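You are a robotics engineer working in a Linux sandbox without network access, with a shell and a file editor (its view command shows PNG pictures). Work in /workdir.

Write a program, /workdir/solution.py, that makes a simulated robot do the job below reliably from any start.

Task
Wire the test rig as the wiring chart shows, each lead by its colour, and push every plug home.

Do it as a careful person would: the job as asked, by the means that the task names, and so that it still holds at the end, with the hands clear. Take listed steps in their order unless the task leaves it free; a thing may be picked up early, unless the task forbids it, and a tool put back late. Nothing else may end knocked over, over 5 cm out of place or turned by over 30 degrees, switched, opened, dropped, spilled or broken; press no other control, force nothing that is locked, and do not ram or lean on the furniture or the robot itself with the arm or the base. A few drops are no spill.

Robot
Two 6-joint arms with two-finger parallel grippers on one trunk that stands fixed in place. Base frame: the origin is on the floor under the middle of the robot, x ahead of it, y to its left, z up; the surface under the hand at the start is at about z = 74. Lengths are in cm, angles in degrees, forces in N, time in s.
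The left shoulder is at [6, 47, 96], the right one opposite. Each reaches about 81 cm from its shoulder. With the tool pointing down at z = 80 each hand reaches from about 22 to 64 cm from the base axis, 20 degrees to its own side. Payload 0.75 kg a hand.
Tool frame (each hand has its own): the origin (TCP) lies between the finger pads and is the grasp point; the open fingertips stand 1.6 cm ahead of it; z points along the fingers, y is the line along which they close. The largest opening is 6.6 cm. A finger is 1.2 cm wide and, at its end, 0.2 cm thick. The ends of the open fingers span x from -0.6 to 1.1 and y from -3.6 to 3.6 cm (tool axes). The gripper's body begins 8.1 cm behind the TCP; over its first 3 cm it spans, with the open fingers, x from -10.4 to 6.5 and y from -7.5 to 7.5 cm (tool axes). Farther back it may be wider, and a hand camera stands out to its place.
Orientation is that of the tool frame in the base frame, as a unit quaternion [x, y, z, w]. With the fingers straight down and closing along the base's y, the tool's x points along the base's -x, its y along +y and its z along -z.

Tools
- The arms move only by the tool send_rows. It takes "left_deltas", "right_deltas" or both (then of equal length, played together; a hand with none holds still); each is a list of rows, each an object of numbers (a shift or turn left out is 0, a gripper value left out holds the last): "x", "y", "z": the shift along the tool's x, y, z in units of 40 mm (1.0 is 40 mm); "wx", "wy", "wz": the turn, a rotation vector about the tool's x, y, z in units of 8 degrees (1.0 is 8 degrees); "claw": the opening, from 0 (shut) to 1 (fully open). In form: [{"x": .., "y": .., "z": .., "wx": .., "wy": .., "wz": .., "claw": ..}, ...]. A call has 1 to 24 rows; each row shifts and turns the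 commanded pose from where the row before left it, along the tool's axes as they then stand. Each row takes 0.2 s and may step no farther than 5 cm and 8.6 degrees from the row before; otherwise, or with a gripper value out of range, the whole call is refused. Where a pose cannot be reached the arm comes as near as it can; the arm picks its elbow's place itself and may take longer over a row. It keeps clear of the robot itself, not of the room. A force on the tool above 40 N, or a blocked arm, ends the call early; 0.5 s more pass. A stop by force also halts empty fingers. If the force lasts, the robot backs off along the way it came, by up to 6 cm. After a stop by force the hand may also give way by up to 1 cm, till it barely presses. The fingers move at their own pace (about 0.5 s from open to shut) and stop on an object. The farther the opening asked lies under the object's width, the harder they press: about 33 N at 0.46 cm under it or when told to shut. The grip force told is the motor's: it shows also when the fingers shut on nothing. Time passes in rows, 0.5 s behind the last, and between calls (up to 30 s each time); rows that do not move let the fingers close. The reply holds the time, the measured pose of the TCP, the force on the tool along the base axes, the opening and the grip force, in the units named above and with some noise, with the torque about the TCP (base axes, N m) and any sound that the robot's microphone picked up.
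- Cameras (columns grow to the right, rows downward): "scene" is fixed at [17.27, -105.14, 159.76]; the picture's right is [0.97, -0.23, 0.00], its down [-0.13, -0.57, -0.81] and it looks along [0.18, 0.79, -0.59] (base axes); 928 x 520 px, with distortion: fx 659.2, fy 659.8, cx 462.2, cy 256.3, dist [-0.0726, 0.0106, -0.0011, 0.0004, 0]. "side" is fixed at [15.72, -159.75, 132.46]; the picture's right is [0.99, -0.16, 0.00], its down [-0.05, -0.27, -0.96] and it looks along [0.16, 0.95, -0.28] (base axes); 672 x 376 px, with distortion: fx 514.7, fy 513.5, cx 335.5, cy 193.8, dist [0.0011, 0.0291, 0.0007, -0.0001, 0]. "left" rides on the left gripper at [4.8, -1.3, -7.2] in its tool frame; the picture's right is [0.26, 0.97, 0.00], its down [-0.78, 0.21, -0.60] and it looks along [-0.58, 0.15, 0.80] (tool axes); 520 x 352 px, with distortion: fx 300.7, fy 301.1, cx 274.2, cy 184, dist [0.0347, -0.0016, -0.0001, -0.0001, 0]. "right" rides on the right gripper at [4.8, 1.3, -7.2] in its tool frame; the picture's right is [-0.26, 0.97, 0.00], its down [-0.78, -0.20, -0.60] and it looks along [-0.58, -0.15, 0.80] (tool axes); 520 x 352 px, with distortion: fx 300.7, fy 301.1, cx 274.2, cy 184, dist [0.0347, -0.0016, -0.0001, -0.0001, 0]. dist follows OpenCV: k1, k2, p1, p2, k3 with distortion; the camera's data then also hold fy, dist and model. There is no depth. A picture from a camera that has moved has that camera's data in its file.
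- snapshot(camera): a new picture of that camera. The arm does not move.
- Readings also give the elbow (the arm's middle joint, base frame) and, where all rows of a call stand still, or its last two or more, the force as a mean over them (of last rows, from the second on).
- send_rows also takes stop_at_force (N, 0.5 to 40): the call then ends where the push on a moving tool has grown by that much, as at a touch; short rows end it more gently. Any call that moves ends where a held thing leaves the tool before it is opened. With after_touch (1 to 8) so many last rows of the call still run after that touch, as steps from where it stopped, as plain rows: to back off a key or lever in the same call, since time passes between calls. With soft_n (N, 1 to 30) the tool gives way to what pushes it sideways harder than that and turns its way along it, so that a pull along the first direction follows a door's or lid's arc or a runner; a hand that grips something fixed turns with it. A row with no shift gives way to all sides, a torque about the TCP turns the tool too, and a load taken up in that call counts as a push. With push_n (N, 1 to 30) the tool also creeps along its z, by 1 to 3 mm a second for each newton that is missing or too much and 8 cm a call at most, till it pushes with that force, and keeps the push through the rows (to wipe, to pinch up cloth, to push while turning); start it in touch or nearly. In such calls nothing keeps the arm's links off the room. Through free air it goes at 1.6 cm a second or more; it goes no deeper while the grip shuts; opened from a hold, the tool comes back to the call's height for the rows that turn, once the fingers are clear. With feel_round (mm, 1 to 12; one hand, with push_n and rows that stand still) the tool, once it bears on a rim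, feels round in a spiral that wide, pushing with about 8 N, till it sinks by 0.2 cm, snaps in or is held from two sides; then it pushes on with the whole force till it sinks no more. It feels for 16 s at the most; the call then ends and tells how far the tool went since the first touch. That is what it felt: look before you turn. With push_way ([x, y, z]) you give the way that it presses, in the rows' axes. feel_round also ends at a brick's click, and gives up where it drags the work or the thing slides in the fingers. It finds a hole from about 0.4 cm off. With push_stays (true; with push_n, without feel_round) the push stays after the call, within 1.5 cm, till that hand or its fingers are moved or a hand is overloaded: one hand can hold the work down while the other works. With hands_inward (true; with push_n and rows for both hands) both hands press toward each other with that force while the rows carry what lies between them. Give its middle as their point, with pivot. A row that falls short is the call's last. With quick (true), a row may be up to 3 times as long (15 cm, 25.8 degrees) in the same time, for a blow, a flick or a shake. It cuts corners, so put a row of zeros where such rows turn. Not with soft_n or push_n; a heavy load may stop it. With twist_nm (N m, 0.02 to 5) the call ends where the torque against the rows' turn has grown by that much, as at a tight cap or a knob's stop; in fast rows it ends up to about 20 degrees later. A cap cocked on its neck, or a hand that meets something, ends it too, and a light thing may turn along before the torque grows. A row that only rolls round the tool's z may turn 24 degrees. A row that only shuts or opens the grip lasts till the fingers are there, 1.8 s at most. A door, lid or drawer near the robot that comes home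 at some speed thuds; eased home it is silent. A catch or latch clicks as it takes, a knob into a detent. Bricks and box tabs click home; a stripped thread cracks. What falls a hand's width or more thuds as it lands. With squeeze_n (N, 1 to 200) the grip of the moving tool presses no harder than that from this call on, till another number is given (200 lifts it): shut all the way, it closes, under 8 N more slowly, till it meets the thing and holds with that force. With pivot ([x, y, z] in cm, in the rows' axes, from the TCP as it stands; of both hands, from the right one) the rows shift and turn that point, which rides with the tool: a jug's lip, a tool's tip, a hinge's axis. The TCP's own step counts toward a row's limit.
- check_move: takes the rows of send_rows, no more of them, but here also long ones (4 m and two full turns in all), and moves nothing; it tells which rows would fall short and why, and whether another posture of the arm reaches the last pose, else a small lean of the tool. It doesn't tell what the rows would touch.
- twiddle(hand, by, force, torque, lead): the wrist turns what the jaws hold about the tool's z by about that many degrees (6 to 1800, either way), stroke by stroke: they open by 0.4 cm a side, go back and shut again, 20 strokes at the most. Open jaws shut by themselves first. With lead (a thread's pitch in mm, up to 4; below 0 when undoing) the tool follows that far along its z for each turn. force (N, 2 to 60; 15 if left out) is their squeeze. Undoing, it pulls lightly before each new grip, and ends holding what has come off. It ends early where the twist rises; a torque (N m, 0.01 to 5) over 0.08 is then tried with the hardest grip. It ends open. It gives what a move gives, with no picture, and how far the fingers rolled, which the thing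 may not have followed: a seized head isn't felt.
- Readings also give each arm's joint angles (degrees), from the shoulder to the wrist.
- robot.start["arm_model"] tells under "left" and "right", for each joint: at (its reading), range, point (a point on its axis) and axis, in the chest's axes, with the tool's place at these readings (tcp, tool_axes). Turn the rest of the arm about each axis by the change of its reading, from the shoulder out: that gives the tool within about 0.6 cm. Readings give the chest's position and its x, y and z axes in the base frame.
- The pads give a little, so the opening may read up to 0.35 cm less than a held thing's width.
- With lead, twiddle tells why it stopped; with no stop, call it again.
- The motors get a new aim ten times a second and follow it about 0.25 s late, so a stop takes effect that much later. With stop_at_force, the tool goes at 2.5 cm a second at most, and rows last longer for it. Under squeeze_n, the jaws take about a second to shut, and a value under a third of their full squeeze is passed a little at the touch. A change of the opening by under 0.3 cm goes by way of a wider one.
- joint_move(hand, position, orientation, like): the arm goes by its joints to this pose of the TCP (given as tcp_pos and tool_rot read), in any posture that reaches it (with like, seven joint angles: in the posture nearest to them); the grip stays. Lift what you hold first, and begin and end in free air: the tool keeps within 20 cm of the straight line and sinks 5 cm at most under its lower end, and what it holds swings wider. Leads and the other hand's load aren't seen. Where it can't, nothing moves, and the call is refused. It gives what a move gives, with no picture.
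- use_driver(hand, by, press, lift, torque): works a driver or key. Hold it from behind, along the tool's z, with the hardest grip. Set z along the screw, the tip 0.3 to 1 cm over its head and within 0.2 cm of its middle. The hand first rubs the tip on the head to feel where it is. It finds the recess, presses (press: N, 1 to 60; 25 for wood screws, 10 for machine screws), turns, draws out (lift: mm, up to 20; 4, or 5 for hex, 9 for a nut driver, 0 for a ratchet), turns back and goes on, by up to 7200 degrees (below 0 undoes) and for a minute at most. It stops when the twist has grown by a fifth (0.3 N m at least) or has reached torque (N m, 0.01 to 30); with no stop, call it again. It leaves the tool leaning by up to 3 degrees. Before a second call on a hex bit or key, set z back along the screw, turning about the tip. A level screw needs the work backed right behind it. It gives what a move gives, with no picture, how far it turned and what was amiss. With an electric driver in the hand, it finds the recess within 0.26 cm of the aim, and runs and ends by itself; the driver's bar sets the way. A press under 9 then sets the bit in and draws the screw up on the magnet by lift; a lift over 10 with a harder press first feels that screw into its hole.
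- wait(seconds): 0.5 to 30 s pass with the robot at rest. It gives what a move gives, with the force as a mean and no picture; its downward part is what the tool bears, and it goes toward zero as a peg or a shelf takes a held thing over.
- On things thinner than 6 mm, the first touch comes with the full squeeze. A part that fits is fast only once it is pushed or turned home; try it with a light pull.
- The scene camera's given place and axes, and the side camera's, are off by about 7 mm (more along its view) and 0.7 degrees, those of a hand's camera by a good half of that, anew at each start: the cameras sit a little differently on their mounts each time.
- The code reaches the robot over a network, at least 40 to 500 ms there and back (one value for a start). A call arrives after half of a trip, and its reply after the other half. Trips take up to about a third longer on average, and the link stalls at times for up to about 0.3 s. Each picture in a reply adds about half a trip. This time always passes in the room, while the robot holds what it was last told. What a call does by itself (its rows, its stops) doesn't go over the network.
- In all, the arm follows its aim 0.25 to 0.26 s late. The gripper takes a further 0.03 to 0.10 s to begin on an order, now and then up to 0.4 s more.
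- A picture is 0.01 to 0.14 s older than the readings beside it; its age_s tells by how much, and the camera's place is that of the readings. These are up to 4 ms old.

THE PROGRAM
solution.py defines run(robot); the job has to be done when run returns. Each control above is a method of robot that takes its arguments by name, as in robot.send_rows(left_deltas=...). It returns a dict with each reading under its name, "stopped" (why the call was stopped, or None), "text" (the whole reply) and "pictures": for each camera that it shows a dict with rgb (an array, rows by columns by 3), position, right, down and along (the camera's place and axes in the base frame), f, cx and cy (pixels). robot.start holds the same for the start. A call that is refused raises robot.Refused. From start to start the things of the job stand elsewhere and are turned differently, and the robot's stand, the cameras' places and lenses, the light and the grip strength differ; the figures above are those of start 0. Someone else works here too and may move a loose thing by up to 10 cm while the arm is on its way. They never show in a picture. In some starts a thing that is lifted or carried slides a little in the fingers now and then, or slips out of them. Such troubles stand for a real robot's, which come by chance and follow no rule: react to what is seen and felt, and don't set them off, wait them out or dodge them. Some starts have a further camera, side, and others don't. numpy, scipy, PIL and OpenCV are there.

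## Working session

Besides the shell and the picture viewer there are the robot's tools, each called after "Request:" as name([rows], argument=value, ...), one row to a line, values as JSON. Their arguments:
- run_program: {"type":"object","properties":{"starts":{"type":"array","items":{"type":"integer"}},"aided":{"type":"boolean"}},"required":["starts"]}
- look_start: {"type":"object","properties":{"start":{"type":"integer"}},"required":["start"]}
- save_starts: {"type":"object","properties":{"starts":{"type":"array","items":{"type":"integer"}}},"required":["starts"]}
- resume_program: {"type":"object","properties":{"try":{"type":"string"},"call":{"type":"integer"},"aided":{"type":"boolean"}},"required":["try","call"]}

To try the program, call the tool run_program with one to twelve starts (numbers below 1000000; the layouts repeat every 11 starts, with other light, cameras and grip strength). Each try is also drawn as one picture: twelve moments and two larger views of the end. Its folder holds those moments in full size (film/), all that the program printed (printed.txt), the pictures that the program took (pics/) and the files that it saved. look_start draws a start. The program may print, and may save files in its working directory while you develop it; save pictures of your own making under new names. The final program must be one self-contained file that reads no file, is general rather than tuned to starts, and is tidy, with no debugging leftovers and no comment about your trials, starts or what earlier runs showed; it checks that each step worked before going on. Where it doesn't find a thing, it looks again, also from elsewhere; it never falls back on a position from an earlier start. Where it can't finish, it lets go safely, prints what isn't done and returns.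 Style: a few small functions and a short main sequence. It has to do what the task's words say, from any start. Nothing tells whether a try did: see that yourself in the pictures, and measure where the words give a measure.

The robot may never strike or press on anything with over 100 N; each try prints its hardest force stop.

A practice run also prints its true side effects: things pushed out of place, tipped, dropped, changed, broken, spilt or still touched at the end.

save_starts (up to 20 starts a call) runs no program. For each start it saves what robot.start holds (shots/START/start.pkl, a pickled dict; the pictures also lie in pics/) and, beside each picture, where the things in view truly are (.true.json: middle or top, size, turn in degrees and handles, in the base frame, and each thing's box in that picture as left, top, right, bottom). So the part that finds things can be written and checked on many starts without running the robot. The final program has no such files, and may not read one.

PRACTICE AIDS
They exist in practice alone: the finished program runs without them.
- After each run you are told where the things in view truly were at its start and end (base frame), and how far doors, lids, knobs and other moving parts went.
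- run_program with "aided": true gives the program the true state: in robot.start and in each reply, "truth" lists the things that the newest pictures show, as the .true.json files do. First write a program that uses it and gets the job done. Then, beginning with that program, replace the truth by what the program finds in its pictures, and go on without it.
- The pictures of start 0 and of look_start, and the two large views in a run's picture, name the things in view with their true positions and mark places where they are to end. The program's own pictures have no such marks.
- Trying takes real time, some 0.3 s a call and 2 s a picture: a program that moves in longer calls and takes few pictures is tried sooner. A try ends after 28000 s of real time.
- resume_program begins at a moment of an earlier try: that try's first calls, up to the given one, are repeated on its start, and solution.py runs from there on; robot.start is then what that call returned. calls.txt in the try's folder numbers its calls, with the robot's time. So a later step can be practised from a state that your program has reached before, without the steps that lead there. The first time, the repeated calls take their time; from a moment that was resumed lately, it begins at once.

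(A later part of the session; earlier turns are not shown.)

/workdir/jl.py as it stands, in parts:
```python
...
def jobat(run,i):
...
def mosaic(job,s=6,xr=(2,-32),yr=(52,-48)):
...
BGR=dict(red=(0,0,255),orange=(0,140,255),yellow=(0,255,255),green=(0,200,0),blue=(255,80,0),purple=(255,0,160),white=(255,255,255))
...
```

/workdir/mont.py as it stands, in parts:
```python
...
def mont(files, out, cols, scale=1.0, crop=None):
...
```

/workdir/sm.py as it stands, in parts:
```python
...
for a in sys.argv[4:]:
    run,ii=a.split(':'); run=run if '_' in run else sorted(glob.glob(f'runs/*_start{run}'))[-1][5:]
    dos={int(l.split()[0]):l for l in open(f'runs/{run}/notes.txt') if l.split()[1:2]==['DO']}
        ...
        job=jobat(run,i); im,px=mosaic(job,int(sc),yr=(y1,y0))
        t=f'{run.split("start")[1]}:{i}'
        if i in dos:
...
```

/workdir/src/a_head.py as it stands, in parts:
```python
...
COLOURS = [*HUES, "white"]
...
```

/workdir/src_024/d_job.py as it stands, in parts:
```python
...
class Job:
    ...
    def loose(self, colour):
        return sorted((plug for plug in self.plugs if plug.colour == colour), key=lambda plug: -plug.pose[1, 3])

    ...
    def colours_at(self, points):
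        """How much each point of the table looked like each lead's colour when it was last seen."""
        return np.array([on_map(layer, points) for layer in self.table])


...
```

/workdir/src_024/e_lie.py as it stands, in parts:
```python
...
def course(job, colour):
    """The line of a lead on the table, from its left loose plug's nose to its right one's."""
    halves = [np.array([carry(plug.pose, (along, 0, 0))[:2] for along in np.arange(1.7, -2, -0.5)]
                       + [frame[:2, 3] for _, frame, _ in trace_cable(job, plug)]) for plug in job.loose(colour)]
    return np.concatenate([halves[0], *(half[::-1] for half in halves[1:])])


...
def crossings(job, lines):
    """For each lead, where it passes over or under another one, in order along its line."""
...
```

View /workdir/v/a.png

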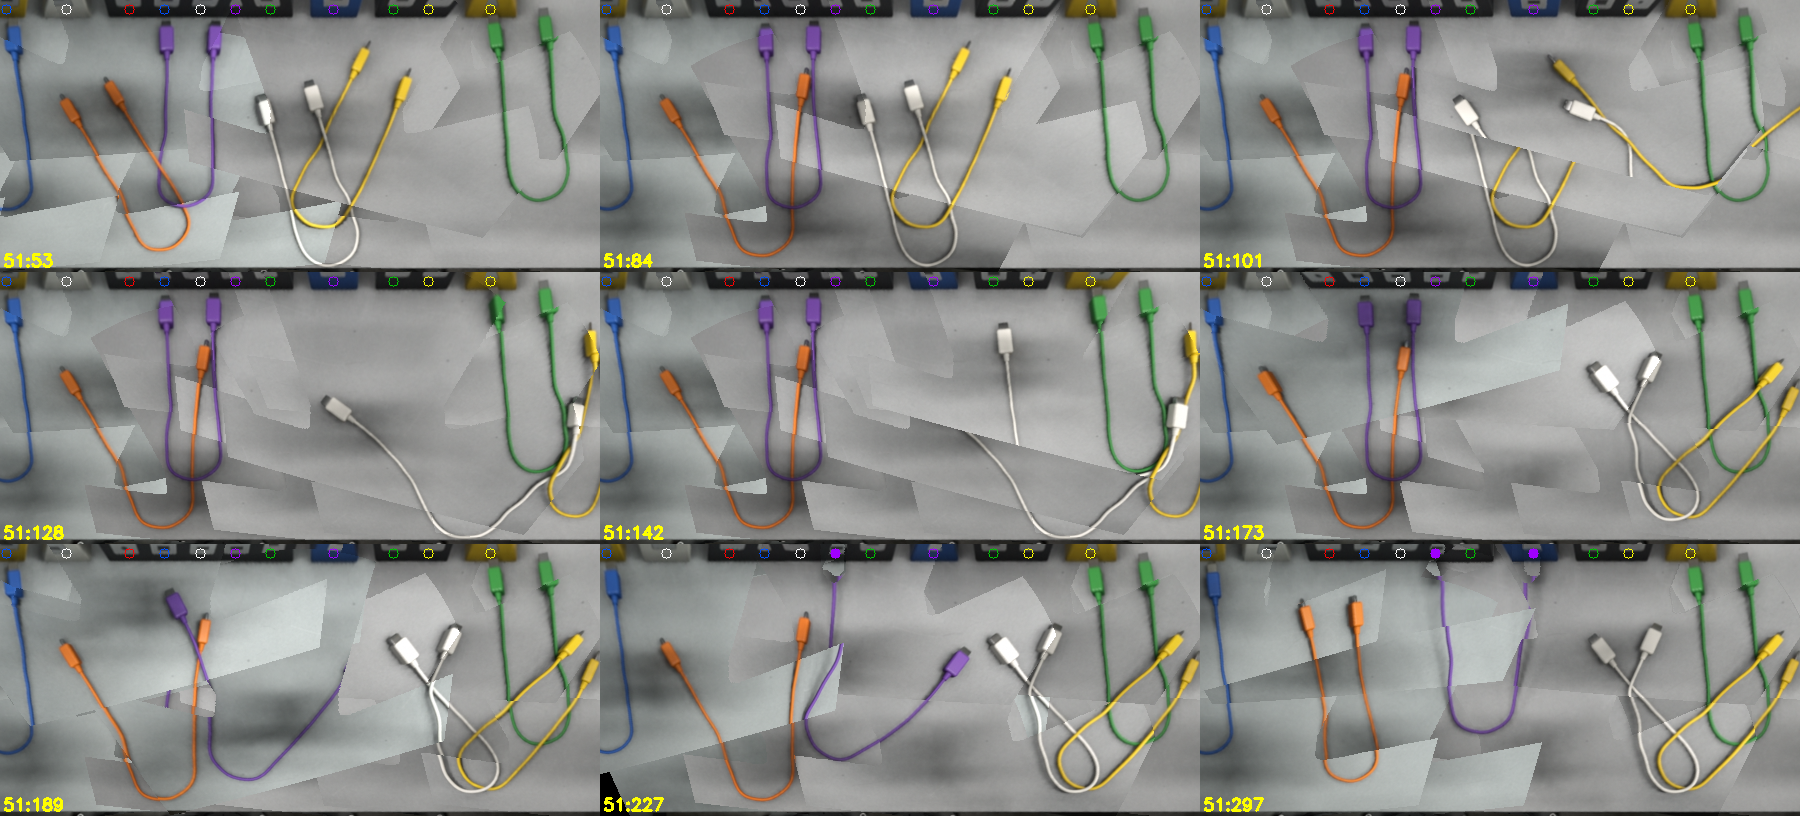

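```bash
cd /workdir && cat > t30.py <<'E'
"""python t30.py cols scale y0,y1 START:i,j : mosaic + layers + traces"""
from jl import *
import sys,glob
cols=int(sys.argv[1]); s=int(sys.argv[2]); y0,y1=map(float,sys.argv[3].split(',')); ims=[]
for a in sys.argv[4:]:
    run,ii=a.split(':'); run=run if '_' in run else sorted(glob.glob(f'runs/*_start{run}'))[-1][5:]
    for i in map(int,ii.split(',')):
        job=jobat(run,i); im,px=mosaic(job,s,(2,-34),(y1,y0))
        ys,xs=np.meshgrid(np.arange(y1,y0,-1/s),np.arange(2,-34,-1/s)); L=job.colours_at(np.dstack([xs,ys]))
        lay=np.clip(np.einsum('cij,ck->ijk',L,np.array([BGR[c] for c in COLOURS],float)),0,255).astype(np.uint8).copy()
        lines={c:course(job,c) for c in COLOURS if job.loose(c)}; passes=crossings(job,lines)
        for c,l in lines.items():
            for p in l: cv2.circle(im,px(p),1,(0,0,0),-1)
            for e in passes[c]:
                if e.on_top: cv2.circle(im,px(l[e.index]),6,BGR[c],2)
        cv2.putText(im,f'{run.split("start")[1]}:{i}',(3,im.shape[0]-6),0,0.55,(0,255,255),2); ims+=[im,lay]
mont(ims,'v/a.png',cols,1)
E
python t30.py 4 10 -30,14 51:49,52,84 45:49,52 52:49
```

```text
(no output)
```

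View /workdir/v/a.png

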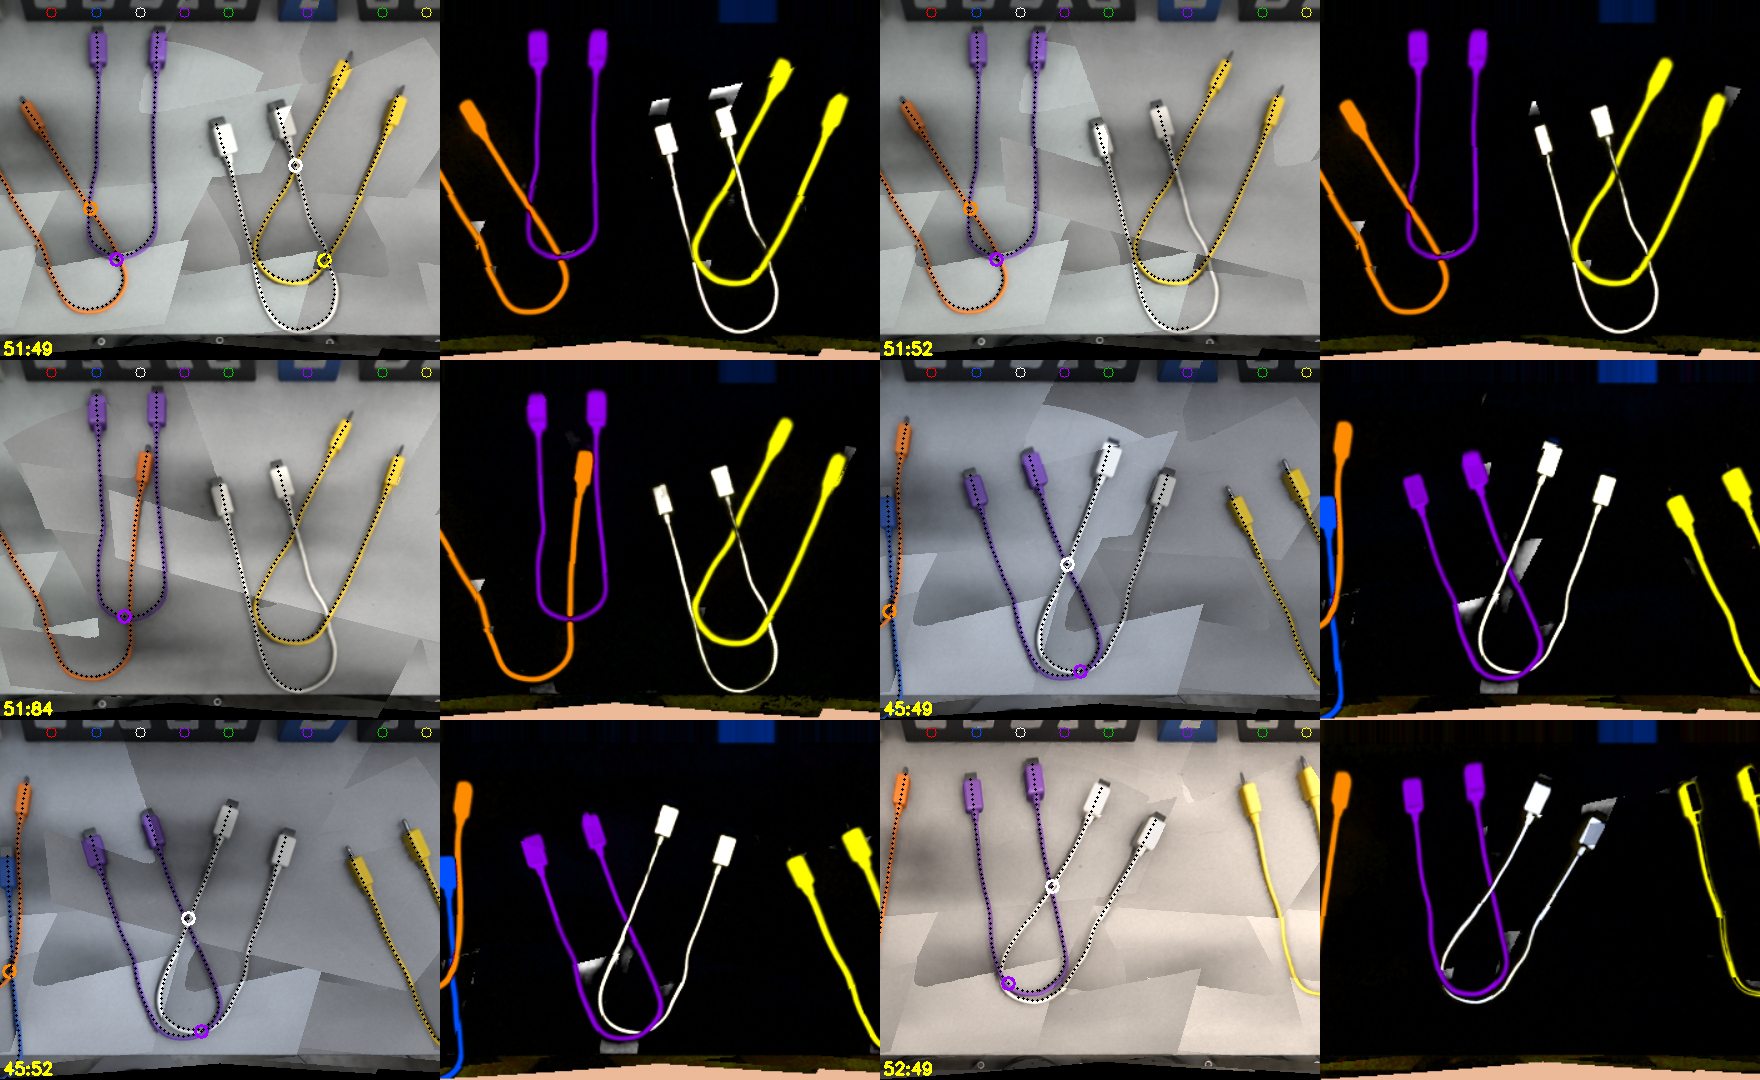

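```bash
cd /workdir && wc -l src/*.py && cat src/a_head.py src/b_view.py
```

```text
   125 src/a_head.py
   329 src/b2_plugs.py
   191 src/b_view.py
   254 src/c_arm.py
   375 src/d_job.py
   212 src/e_lie.py
   158 src/e_plan.py
   403 src/f_work.py
  2047 total
"""Wires the test rig as its wiring chart shows.

Each hand calibrates itself against the rig's sockets, so all work is planned in the rig's
frame: the origin is on the table under the controller's middle socket, x points into the
sockets, y to the left and z up. Lengths are in cm. Poses are 4x4 matrices. A plug's frame
sits in the middle of its body, with x towards its nose.
"""
from collections import Counter, namedtuple
from copy import copy
from functools import cache
from itertools import combinations, permutations, product

import cv2
import numpy as np
from scipy.spatial.transform import Rotation

TABLE_Z, TIME_LIMIT = 74.0, 1400

# The make of the rig: each device's middle, width, height with its knobs, face colour and kinds of socket.
GREY, YELLOW, WHITE = (115, 118, 120), (205, 165, 20), (205, 203, 198)
BLACK, BLUE, STEEL = (42, 43, 47), (28, 75, 150), (150, 152, 156)
DEVICES = [
    ("SUPPLY", 37.96, 9.47, 7.47, GREY, ("dc", "dc")),
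    ("SCANNER", 26.45, 9.18, 9.7, YELLOW, ("dc", "net")),
    ("CAMERA", 16.70, 5.86, 9.7, WHITE, ("usb",)),
    ("CONTROLLER", 0.0, 23.0, 8.12, BLACK, ("dc", "net", "usb", "usb", "net")),
    ("FORCE", -16.70, 5.85, 6.25, BLUE, ("usb",)),
    ("DRIVE", -26.41, 9.08, 10.0, BLACK, ("net", "jack")),
    ("STOP", -36.32, 6.30, 9.7, YELLOW, ("jack",)),
]
SOCKET_PITCH, SOCKET_Z, PLATE, FOOT_Z = 4.4, 3.15, (2.85, 2.46), 0.11
Socket = namedtuple("Socket", "name kind face y")
SOCKETS = [Socket(f"{name} socket {i + 1}", kind, face, middle + SOCKET_PITCH * ((len(kinds) - 1) / 2 - i))
           for name, middle, _, _, face, kinds in DEVICES for i, kind in enumerate(kinds)]

# The make of the plugs: the body's width and height, the nose's length, the hole's width and height.
Make = namedtuple("Make", "width height nose hole")
MAKES = {
    "dc": Make(1.3, 1.3, 1.0, (0.63, 0.63)),
    "jack": Make(1.2, 1.2, 1.4, (0.42, 0.42)),
    "usb": Make(1.8, 1.2, 1.0, (1.34, 0.57)),
    "net": Make(1.6, 1.4, 1.4, (1.31, 0.91)),
    "usb on edge": Make(1.2, 1.8, 1.0, (0.57, 1.34)),
}
BODY, RELIEF, ROUNDING, CABLE_WIDTH, CABLE_LENGTH = 2.8, 1.0, 0.22, 0.4, 38.0
HUES = {"red": 0, "orange": 25, "yellow": 51, "green": 130, "blue": 215, "purple": 268}
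COLOURS = [*HUES, "white"]
LOOKALIKES = {"yellow": YELLOW, "white": WHITE, "blue": BLUE}


# ---------------------------------------------------------------- geometry

def pose(rotation=np.eye(3), position=(0, 0, 0)):
    matrix = np.eye(4)
    matrix[:3, :3], matrix[:3, 3] = rotation, position
    return matrix


def shift(x=0.0, y=0.0, z=0.0):
    return pose(position=(x, y, z))


def turn(axis, degrees):
    return pose(Rotation.from_euler(axis, degrees, degrees=True).as_matrix())


def nudge(step):
    """The pose for a rotation vector followed by a shift."""
    return pose(cv2.Rodrigues(np.array(step[:3], float))[0], step[3:])


def step_between(start, end):
    """The rotation vector and shift that lead from one pose to another, in the first one's axes."""
    change = np.linalg.solve(start, end)
    return np.r_[Rotation.from_matrix(change[:3, :3]).as_rotvec(), change[:3, 3]]


def carry(frame, points):
    return np.asarray(points, float) @ frame[:3, :3].T + frame[:3, 3]


def unit(vectors):
    return vectors / (np.linalg.norm(vectors, axis=-1, keepdims=True) + 1e-9)


def heading(frame):
    return np.degrees(np.arctan2(frame[1, 0], frame[0, 0]))


def dip(frame):
    return -np.degrees(np.arcsin(frame[2, 0]))


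def distance(first, second):
    return np.linalg.norm(first[:3, 3] - second[:3, 3])


def grid(*axes):
    """All combinations of the values given for each axis, one to a row."""
    return np.stack(np.meshgrid(*axes, indexing="ij"), -1).reshape(-1, len(axes))


def spread(degrees, centimetres):
    """The covariance of a pose step from its standard deviations."""
    return np.diag(np.r_[np.radians(np.broadcast_to(degrees, 3)), np.broadcast_to(centimetres, 3)] ** 2)


def derivative(function, at, delta=1e-4):
    base = function(at)
    return np.stack([(function(at + delta * axis) - base) / delta for axis in np.eye(len(at))], -1)


def tool_pose(position, yaw=0.0, tilt=0.0):
    """Fingers down, leaning forward by tilt, with the hand's camera behind them."""
    return shift(*position) @ turn("z", yaw) @ turn("y", 180 - tilt)


def straight_line(start, end, pace):
    """Tool poses at most so far apart; the hand never turns by way of facing the robot."""
    down = turn("y", 180)
    first, last = (np.r_[Rotation.from_matrix((each @ down)[:3, :3]).as_euler("ZYX"), each[:3, 3]] for each in (start, end))
    count = int(max(np.linalg.norm((last - first)[3:]) / pace, np.degrees(np.linalg.norm((last - first)[:3])) / 7)) + 1
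    return [pose(Rotation.from_euler("ZYX", point[:3]).as_matrix(), point[3:]) @ down
            for point in np.linspace(first, last, count + 1)[1:]]


# ---------------------------------------------------------------- pictures

# Edge points with their tangents, outward directions, expected change of colour and weights.
Outline = namedtuple("Outline", "points tangents outward change weights")
Fit = namedtuple("Fit", "pose step information agreeing share")


class View:
    """A hand camera's picture, with the readings that belong to it."""

    def __init__(self, picture, joints, opening):
        self.picture, self.joints, self.opening = picture, joints, opening
        axes = np.array([picture["right"], picture["down"], picture["along"]]).T
        self.reported = pose(Rotation.from_matrix(axes).as_matrix(), picture["position"])
        self.rgb = cv2.GaussianBlur(picture["rgb"].astype(np.float32), (0, 0), 0.7)
        self.clear = np.ones(self.rgb.shape[:2], np.float32)
        self.pose = None

    def pixels(self, frame, points):
        """Projects points of a frame that is given in the camera's axes."""
        points = carry(frame, points)
        flat = points[..., :2] / np.maximum(points[..., 2:], 0.5)
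        radius = np.minimum((flat ** 2).sum(-1, keepdims=True), 3)
        lens = self.picture
        k1, k2 = lens.get("dist", (0, 0))[:2]
        focal = (lens["f"], lens.get("fy", lens["f"]))
        return flat * (1 + k1 * radius + k2 * radius ** 2) * focal + (lens["cx"], lens["cy"])

    def project(self, points):
        """Projects points of the rig's frame."""
        return self.pixels(np.linalg.inv(self.pose), points)

    def sees(self, pixels):
        return sample(self.clear, pixels, cv2.BORDER_CONSTANT) > 0.99

    def without(self, frame, solids, margin=4):
        """The same view with convex solids hidden; their frame is given in the camera's axes."""
        view = copy(self)
        view.clear = self.clear.copy()
        for corners in solids:
            if carry(frame, corners)[:, 2].min() > 0.5:
                hull = cv2.convexHull(np.clip(self.pixels(frame, corners), -4000, 4000).round().astype(np.int32))
                cv2.fillConvexPoly(view.clear, hull, 0)
                cv2.polylines(view.clear, [hull], True, 0, 2 * margin)
        return view


def sample(image, pixels, border=cv2.BORDER_REPLICATE):
    """Interpolates an image at any array of pixel positions."""
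    flat = np.asarray(pixels, np.float32).reshape(-1, 2)
    padded = np.concatenate([flat, np.zeros((256 - len(flat) % 256, 2), np.float32)])
    values = cv2.remap(image, padded.reshape(-1, 256, 2), None, cv2.INTER_LINEAR, borderMode=border)
    return values.reshape(-1, *image.shape[2:])[:len(flat)].reshape(pixels.shape[:-1] + image.shape[2:])


def edge_normals(view, frame, outline):
    pixels = view.pixels(frame, outline.points)
    along = view.pixels(frame, outline.points + 0.01 * outline.tangents) - pixels
    out = view.pixels(frame, outline.points + 0.01 * outline.outward) - pixels
    normals = unit(np.c_[along[:, 1], -along[:, 0]])
    return pixels, normals * np.sign((normals * out).sum(1, keepdims=True))


def find_edges(image, pixels, normals, change, reach):
    """Looks along each normal for the expected change; gives where it is and how strong."""
    offsets = np.arange(-reach - 1, reach + 1.01, 0.5)
    profiles = sample(image, pixels[:, None] + offsets[:, None] * normals[:, None])
    slopes = np.atleast_3d(profiles[:, 2:] - profiles[:, :-2])
    response = np.einsum("ntc,nc->nt", slopes, change)
    before, here, after = response[:, :-2], response[:, 1:-1], response[:, 2:]
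    peaks = here * ((here >= before) & (here > after))
    best = (peaks * np.exp(-0.5 * (offsets[2:-2] / reach) ** 2)).argmax(1)
    pick = np.arange(len(best)), best
    bend = np.minimum(before - 2 * here + after, -1e-6)
    offset = offsets[2:-2][best] + np.clip(0.25 * (before - after)[pick] / bend[pick], -0.25, 0.25)
    return pixels + offset[:, None] * normals, peaks[pick]


def fit_outline(view, image, guess, outline_at, covariance, reaches):
    """Moves a model, guessed in the camera's axes, until its outline lies on the image's edges."""
    prior, step, information = np.linalg.inv(covariance), np.zeros(6), np.zeros((6, 6))
    for reach in reaches:
        frame = guess @ nudge(step)
        outline = outline_at(frame)
        pixels, normals = edge_normals(view, frame, outline)
        seen = view.sees(pixels)
        found, strength = find_edges(image, pixels, normals, outline.change, reach)
        usable = seen & (strength > 4)

        def misfit(trial):
            return ((view.pixels(guess @ nudge(trial), outline.points) - found) * normals).sum(1)

        slope = derivative(misfit, step)
        for tolerance in (reach, reach / 2, reach / 3, reach / 3):
            residual = misfit(step)
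            weight = usable * outline.weights / (1 + (residual / tolerance) ** 2) ** 2
            information = slope.T @ (slope * weight[:, None])
            step = step - np.linalg.solve(information + prior, slope.T @ (weight * residual) + prior @ step)
    agreeing = int((usable & (abs(residual) < 1.2)).sum())
    return Fit(guess @ nudge(step), step, information, agreeing, agreeing / max(seen.sum(), 1))


# ---------------------------------------------------------------- the fingers

TIP_Z, TIP_FRONT, TIP_BACK = 1.65, -0.153, 0.8


def finger_corners(opening, side, up):
    """A finger's front inner and back outer edge, so far up from its tip."""
    return (np.array([TIP_FRONT - 0.352 * up, side * (opening / 2 + 0.094 * up), TIP_Z - up]),
            np.array([TIP_BACK + 0.204 * up, side * (opening / 2 + 0.276 + 0.422 * up), TIP_Z - up]))


def finger_outline(opening):
    rows = []
    for side in (1, -1):
        front, back = finger_corners(opening, side, 0)
        to_front, to_back = np.array(finger_corners(opening, side, 1)) - (front, back)
        rows += [(front + (x, 0, 0), (1, 0, 0), (0, -side, 0)) for x in np.linspace(0.15, 0.8, 6)]
        rows += [(front + up * to_front, to_front, (-1, 0, 0)) for up in np.linspace(0.3, 3.5, 10)]
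        rows += [(back + up * to_back, to_back, (0, 0, 1)) for up in np.linspace(0.2, 2.2, 10)]
    return Outline(*np.array(rows, float).transpose(1, 0, 2), np.ones((len(rows), 1)), np.full(len(rows), 4.0))


def finger_solids(opening, sides=(1, -1)):
    """The corners of each finger's blade and knuckle."""
    solids = []
    for side in sides:
        edges = [finger_corners(opening, side, up) for up in (0, 1.5, 3, 4.5, 6)]
        solids.append([(a[0], b[1], a[2]) for pair in edges for a in pair for b in pair])
        solids.append([(x, side * (opening / 2 + y), z) for x, z in ((2.1, -3.8), (2.7, -4.7), (0, -6)) for y in (0.55, 3.1)])
    return solids


# ---------------------------------------------------------------- the rig

def rig_outline():
    rows = []

    def add(y, z, dy, dz, change, weight):
        rows.append((0, y, z, 0, -dz, dy, 0, dy, dz, *unit(np.array(change, float)), weight))

    def rectangle(y, size, change, counts):
        for sign in (1, -1):
            for t in np.linspace(-0.35, 0.35, counts[0]):
                add(y + t * size[0], SOCKET_Z + sign * size[1] / 2, 0, sign, change, 2)
            for t in np.linspace(-0.35, 0.35, counts[1]):
                add(y + sign * size[0] / 2, SOCKET_Z + t * size[1], sign, 0, change, 2)

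    for name, middle, width, _, colour, _ in DEVICES:
        for y in np.arange(-width / 2 + 0.7, width / 2 - 0.5, 0.8):
            add(middle + y, FOOT_Z, 0, -1, np.subtract(STEEL, colour), 0.1)
        for socket in SOCKETS:
            if socket.name.startswith(name):
                hole = MAKES[socket.kind].hole
                rectangle(socket.y, PLATE, np.subtract(colour, STEEL), (6, 6))
                if hole[0] != hole[1]:
                    rectangle(socket.y, hole, (1, 1, 1), (4, 2))
                    continue
                for angle in np.arange(8) * np.pi / 4:
                    dy, dz = np.cos(angle), np.sin(angle)
                    add(socket.y + dy * hole[0] / 2, SOCKET_Z + dz * hole[0] / 2, dy, dz, (1, 1, 1), 2)
    table = np.array(rows)
    return Outline(table[:, :3], table[:, 3:6], table[:, 6:9], table[:, 9:12], table[:, 12])


RIG = rig_outline()


def rig_guesses(view, guess, covariance, count):
    """Poses of the rig, within the covariance, whose outlines match the picture best."""
    smooth = cv2.GaussianBlur(view.rgb, (0, 0), 1.5)
    slopes = np.concatenate([cv2.Sobel(smooth, cv2.CV_32F, *way) / 8 for way in ((1, 0), (0, 1))], 2)
    slopes *= view.clear[..., None] / (np.linalg.norm(slopes, axis=2, keepdims=True) + 4)
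    span, size = 20, np.array(view.clear.shape[::-1])
    slopes = np.pad(slopes[::2, ::2], ((2 * span + 1,) * 2, (2 * span + 1,) * 2, (0, 0)))
    trials = np.random.default_rng(0).multivariate_normal(np.zeros(6), covariance, count)
    scored = []
    for trial in trials:
        frame = guess @ nudge(trial)
        pixels, normals = edge_normals(view, frame, RIG)
        near = ((pixels > -2 * span) & (pixels < size + 2 * span - 2)).all(1)
        wanted = np.c_[RIG.change * normals[:, :1], RIG.change * normals[:, 1:]].astype(np.float32)
        score = np.zeros((2 * span + 1,) * 2, np.float32)
        for (x, y), want in zip((pixels[near] / 2).round().astype(int) + span + 1, wanted[near]):
            score += slopes[y:y + 2 * span + 1, x:x + 2 * span + 1] @ want
        down, right = (np.array(np.unravel_index(score.argmax(), score.shape)) - span) * 2 / view.picture["f"]
        scored.append((score.max(), nudge((-down, right, 0, 0, 0, 0)) @ frame))
    return [frame for _, frame in sorted(scored, key=lambda item: -item[0])[:6]]
```

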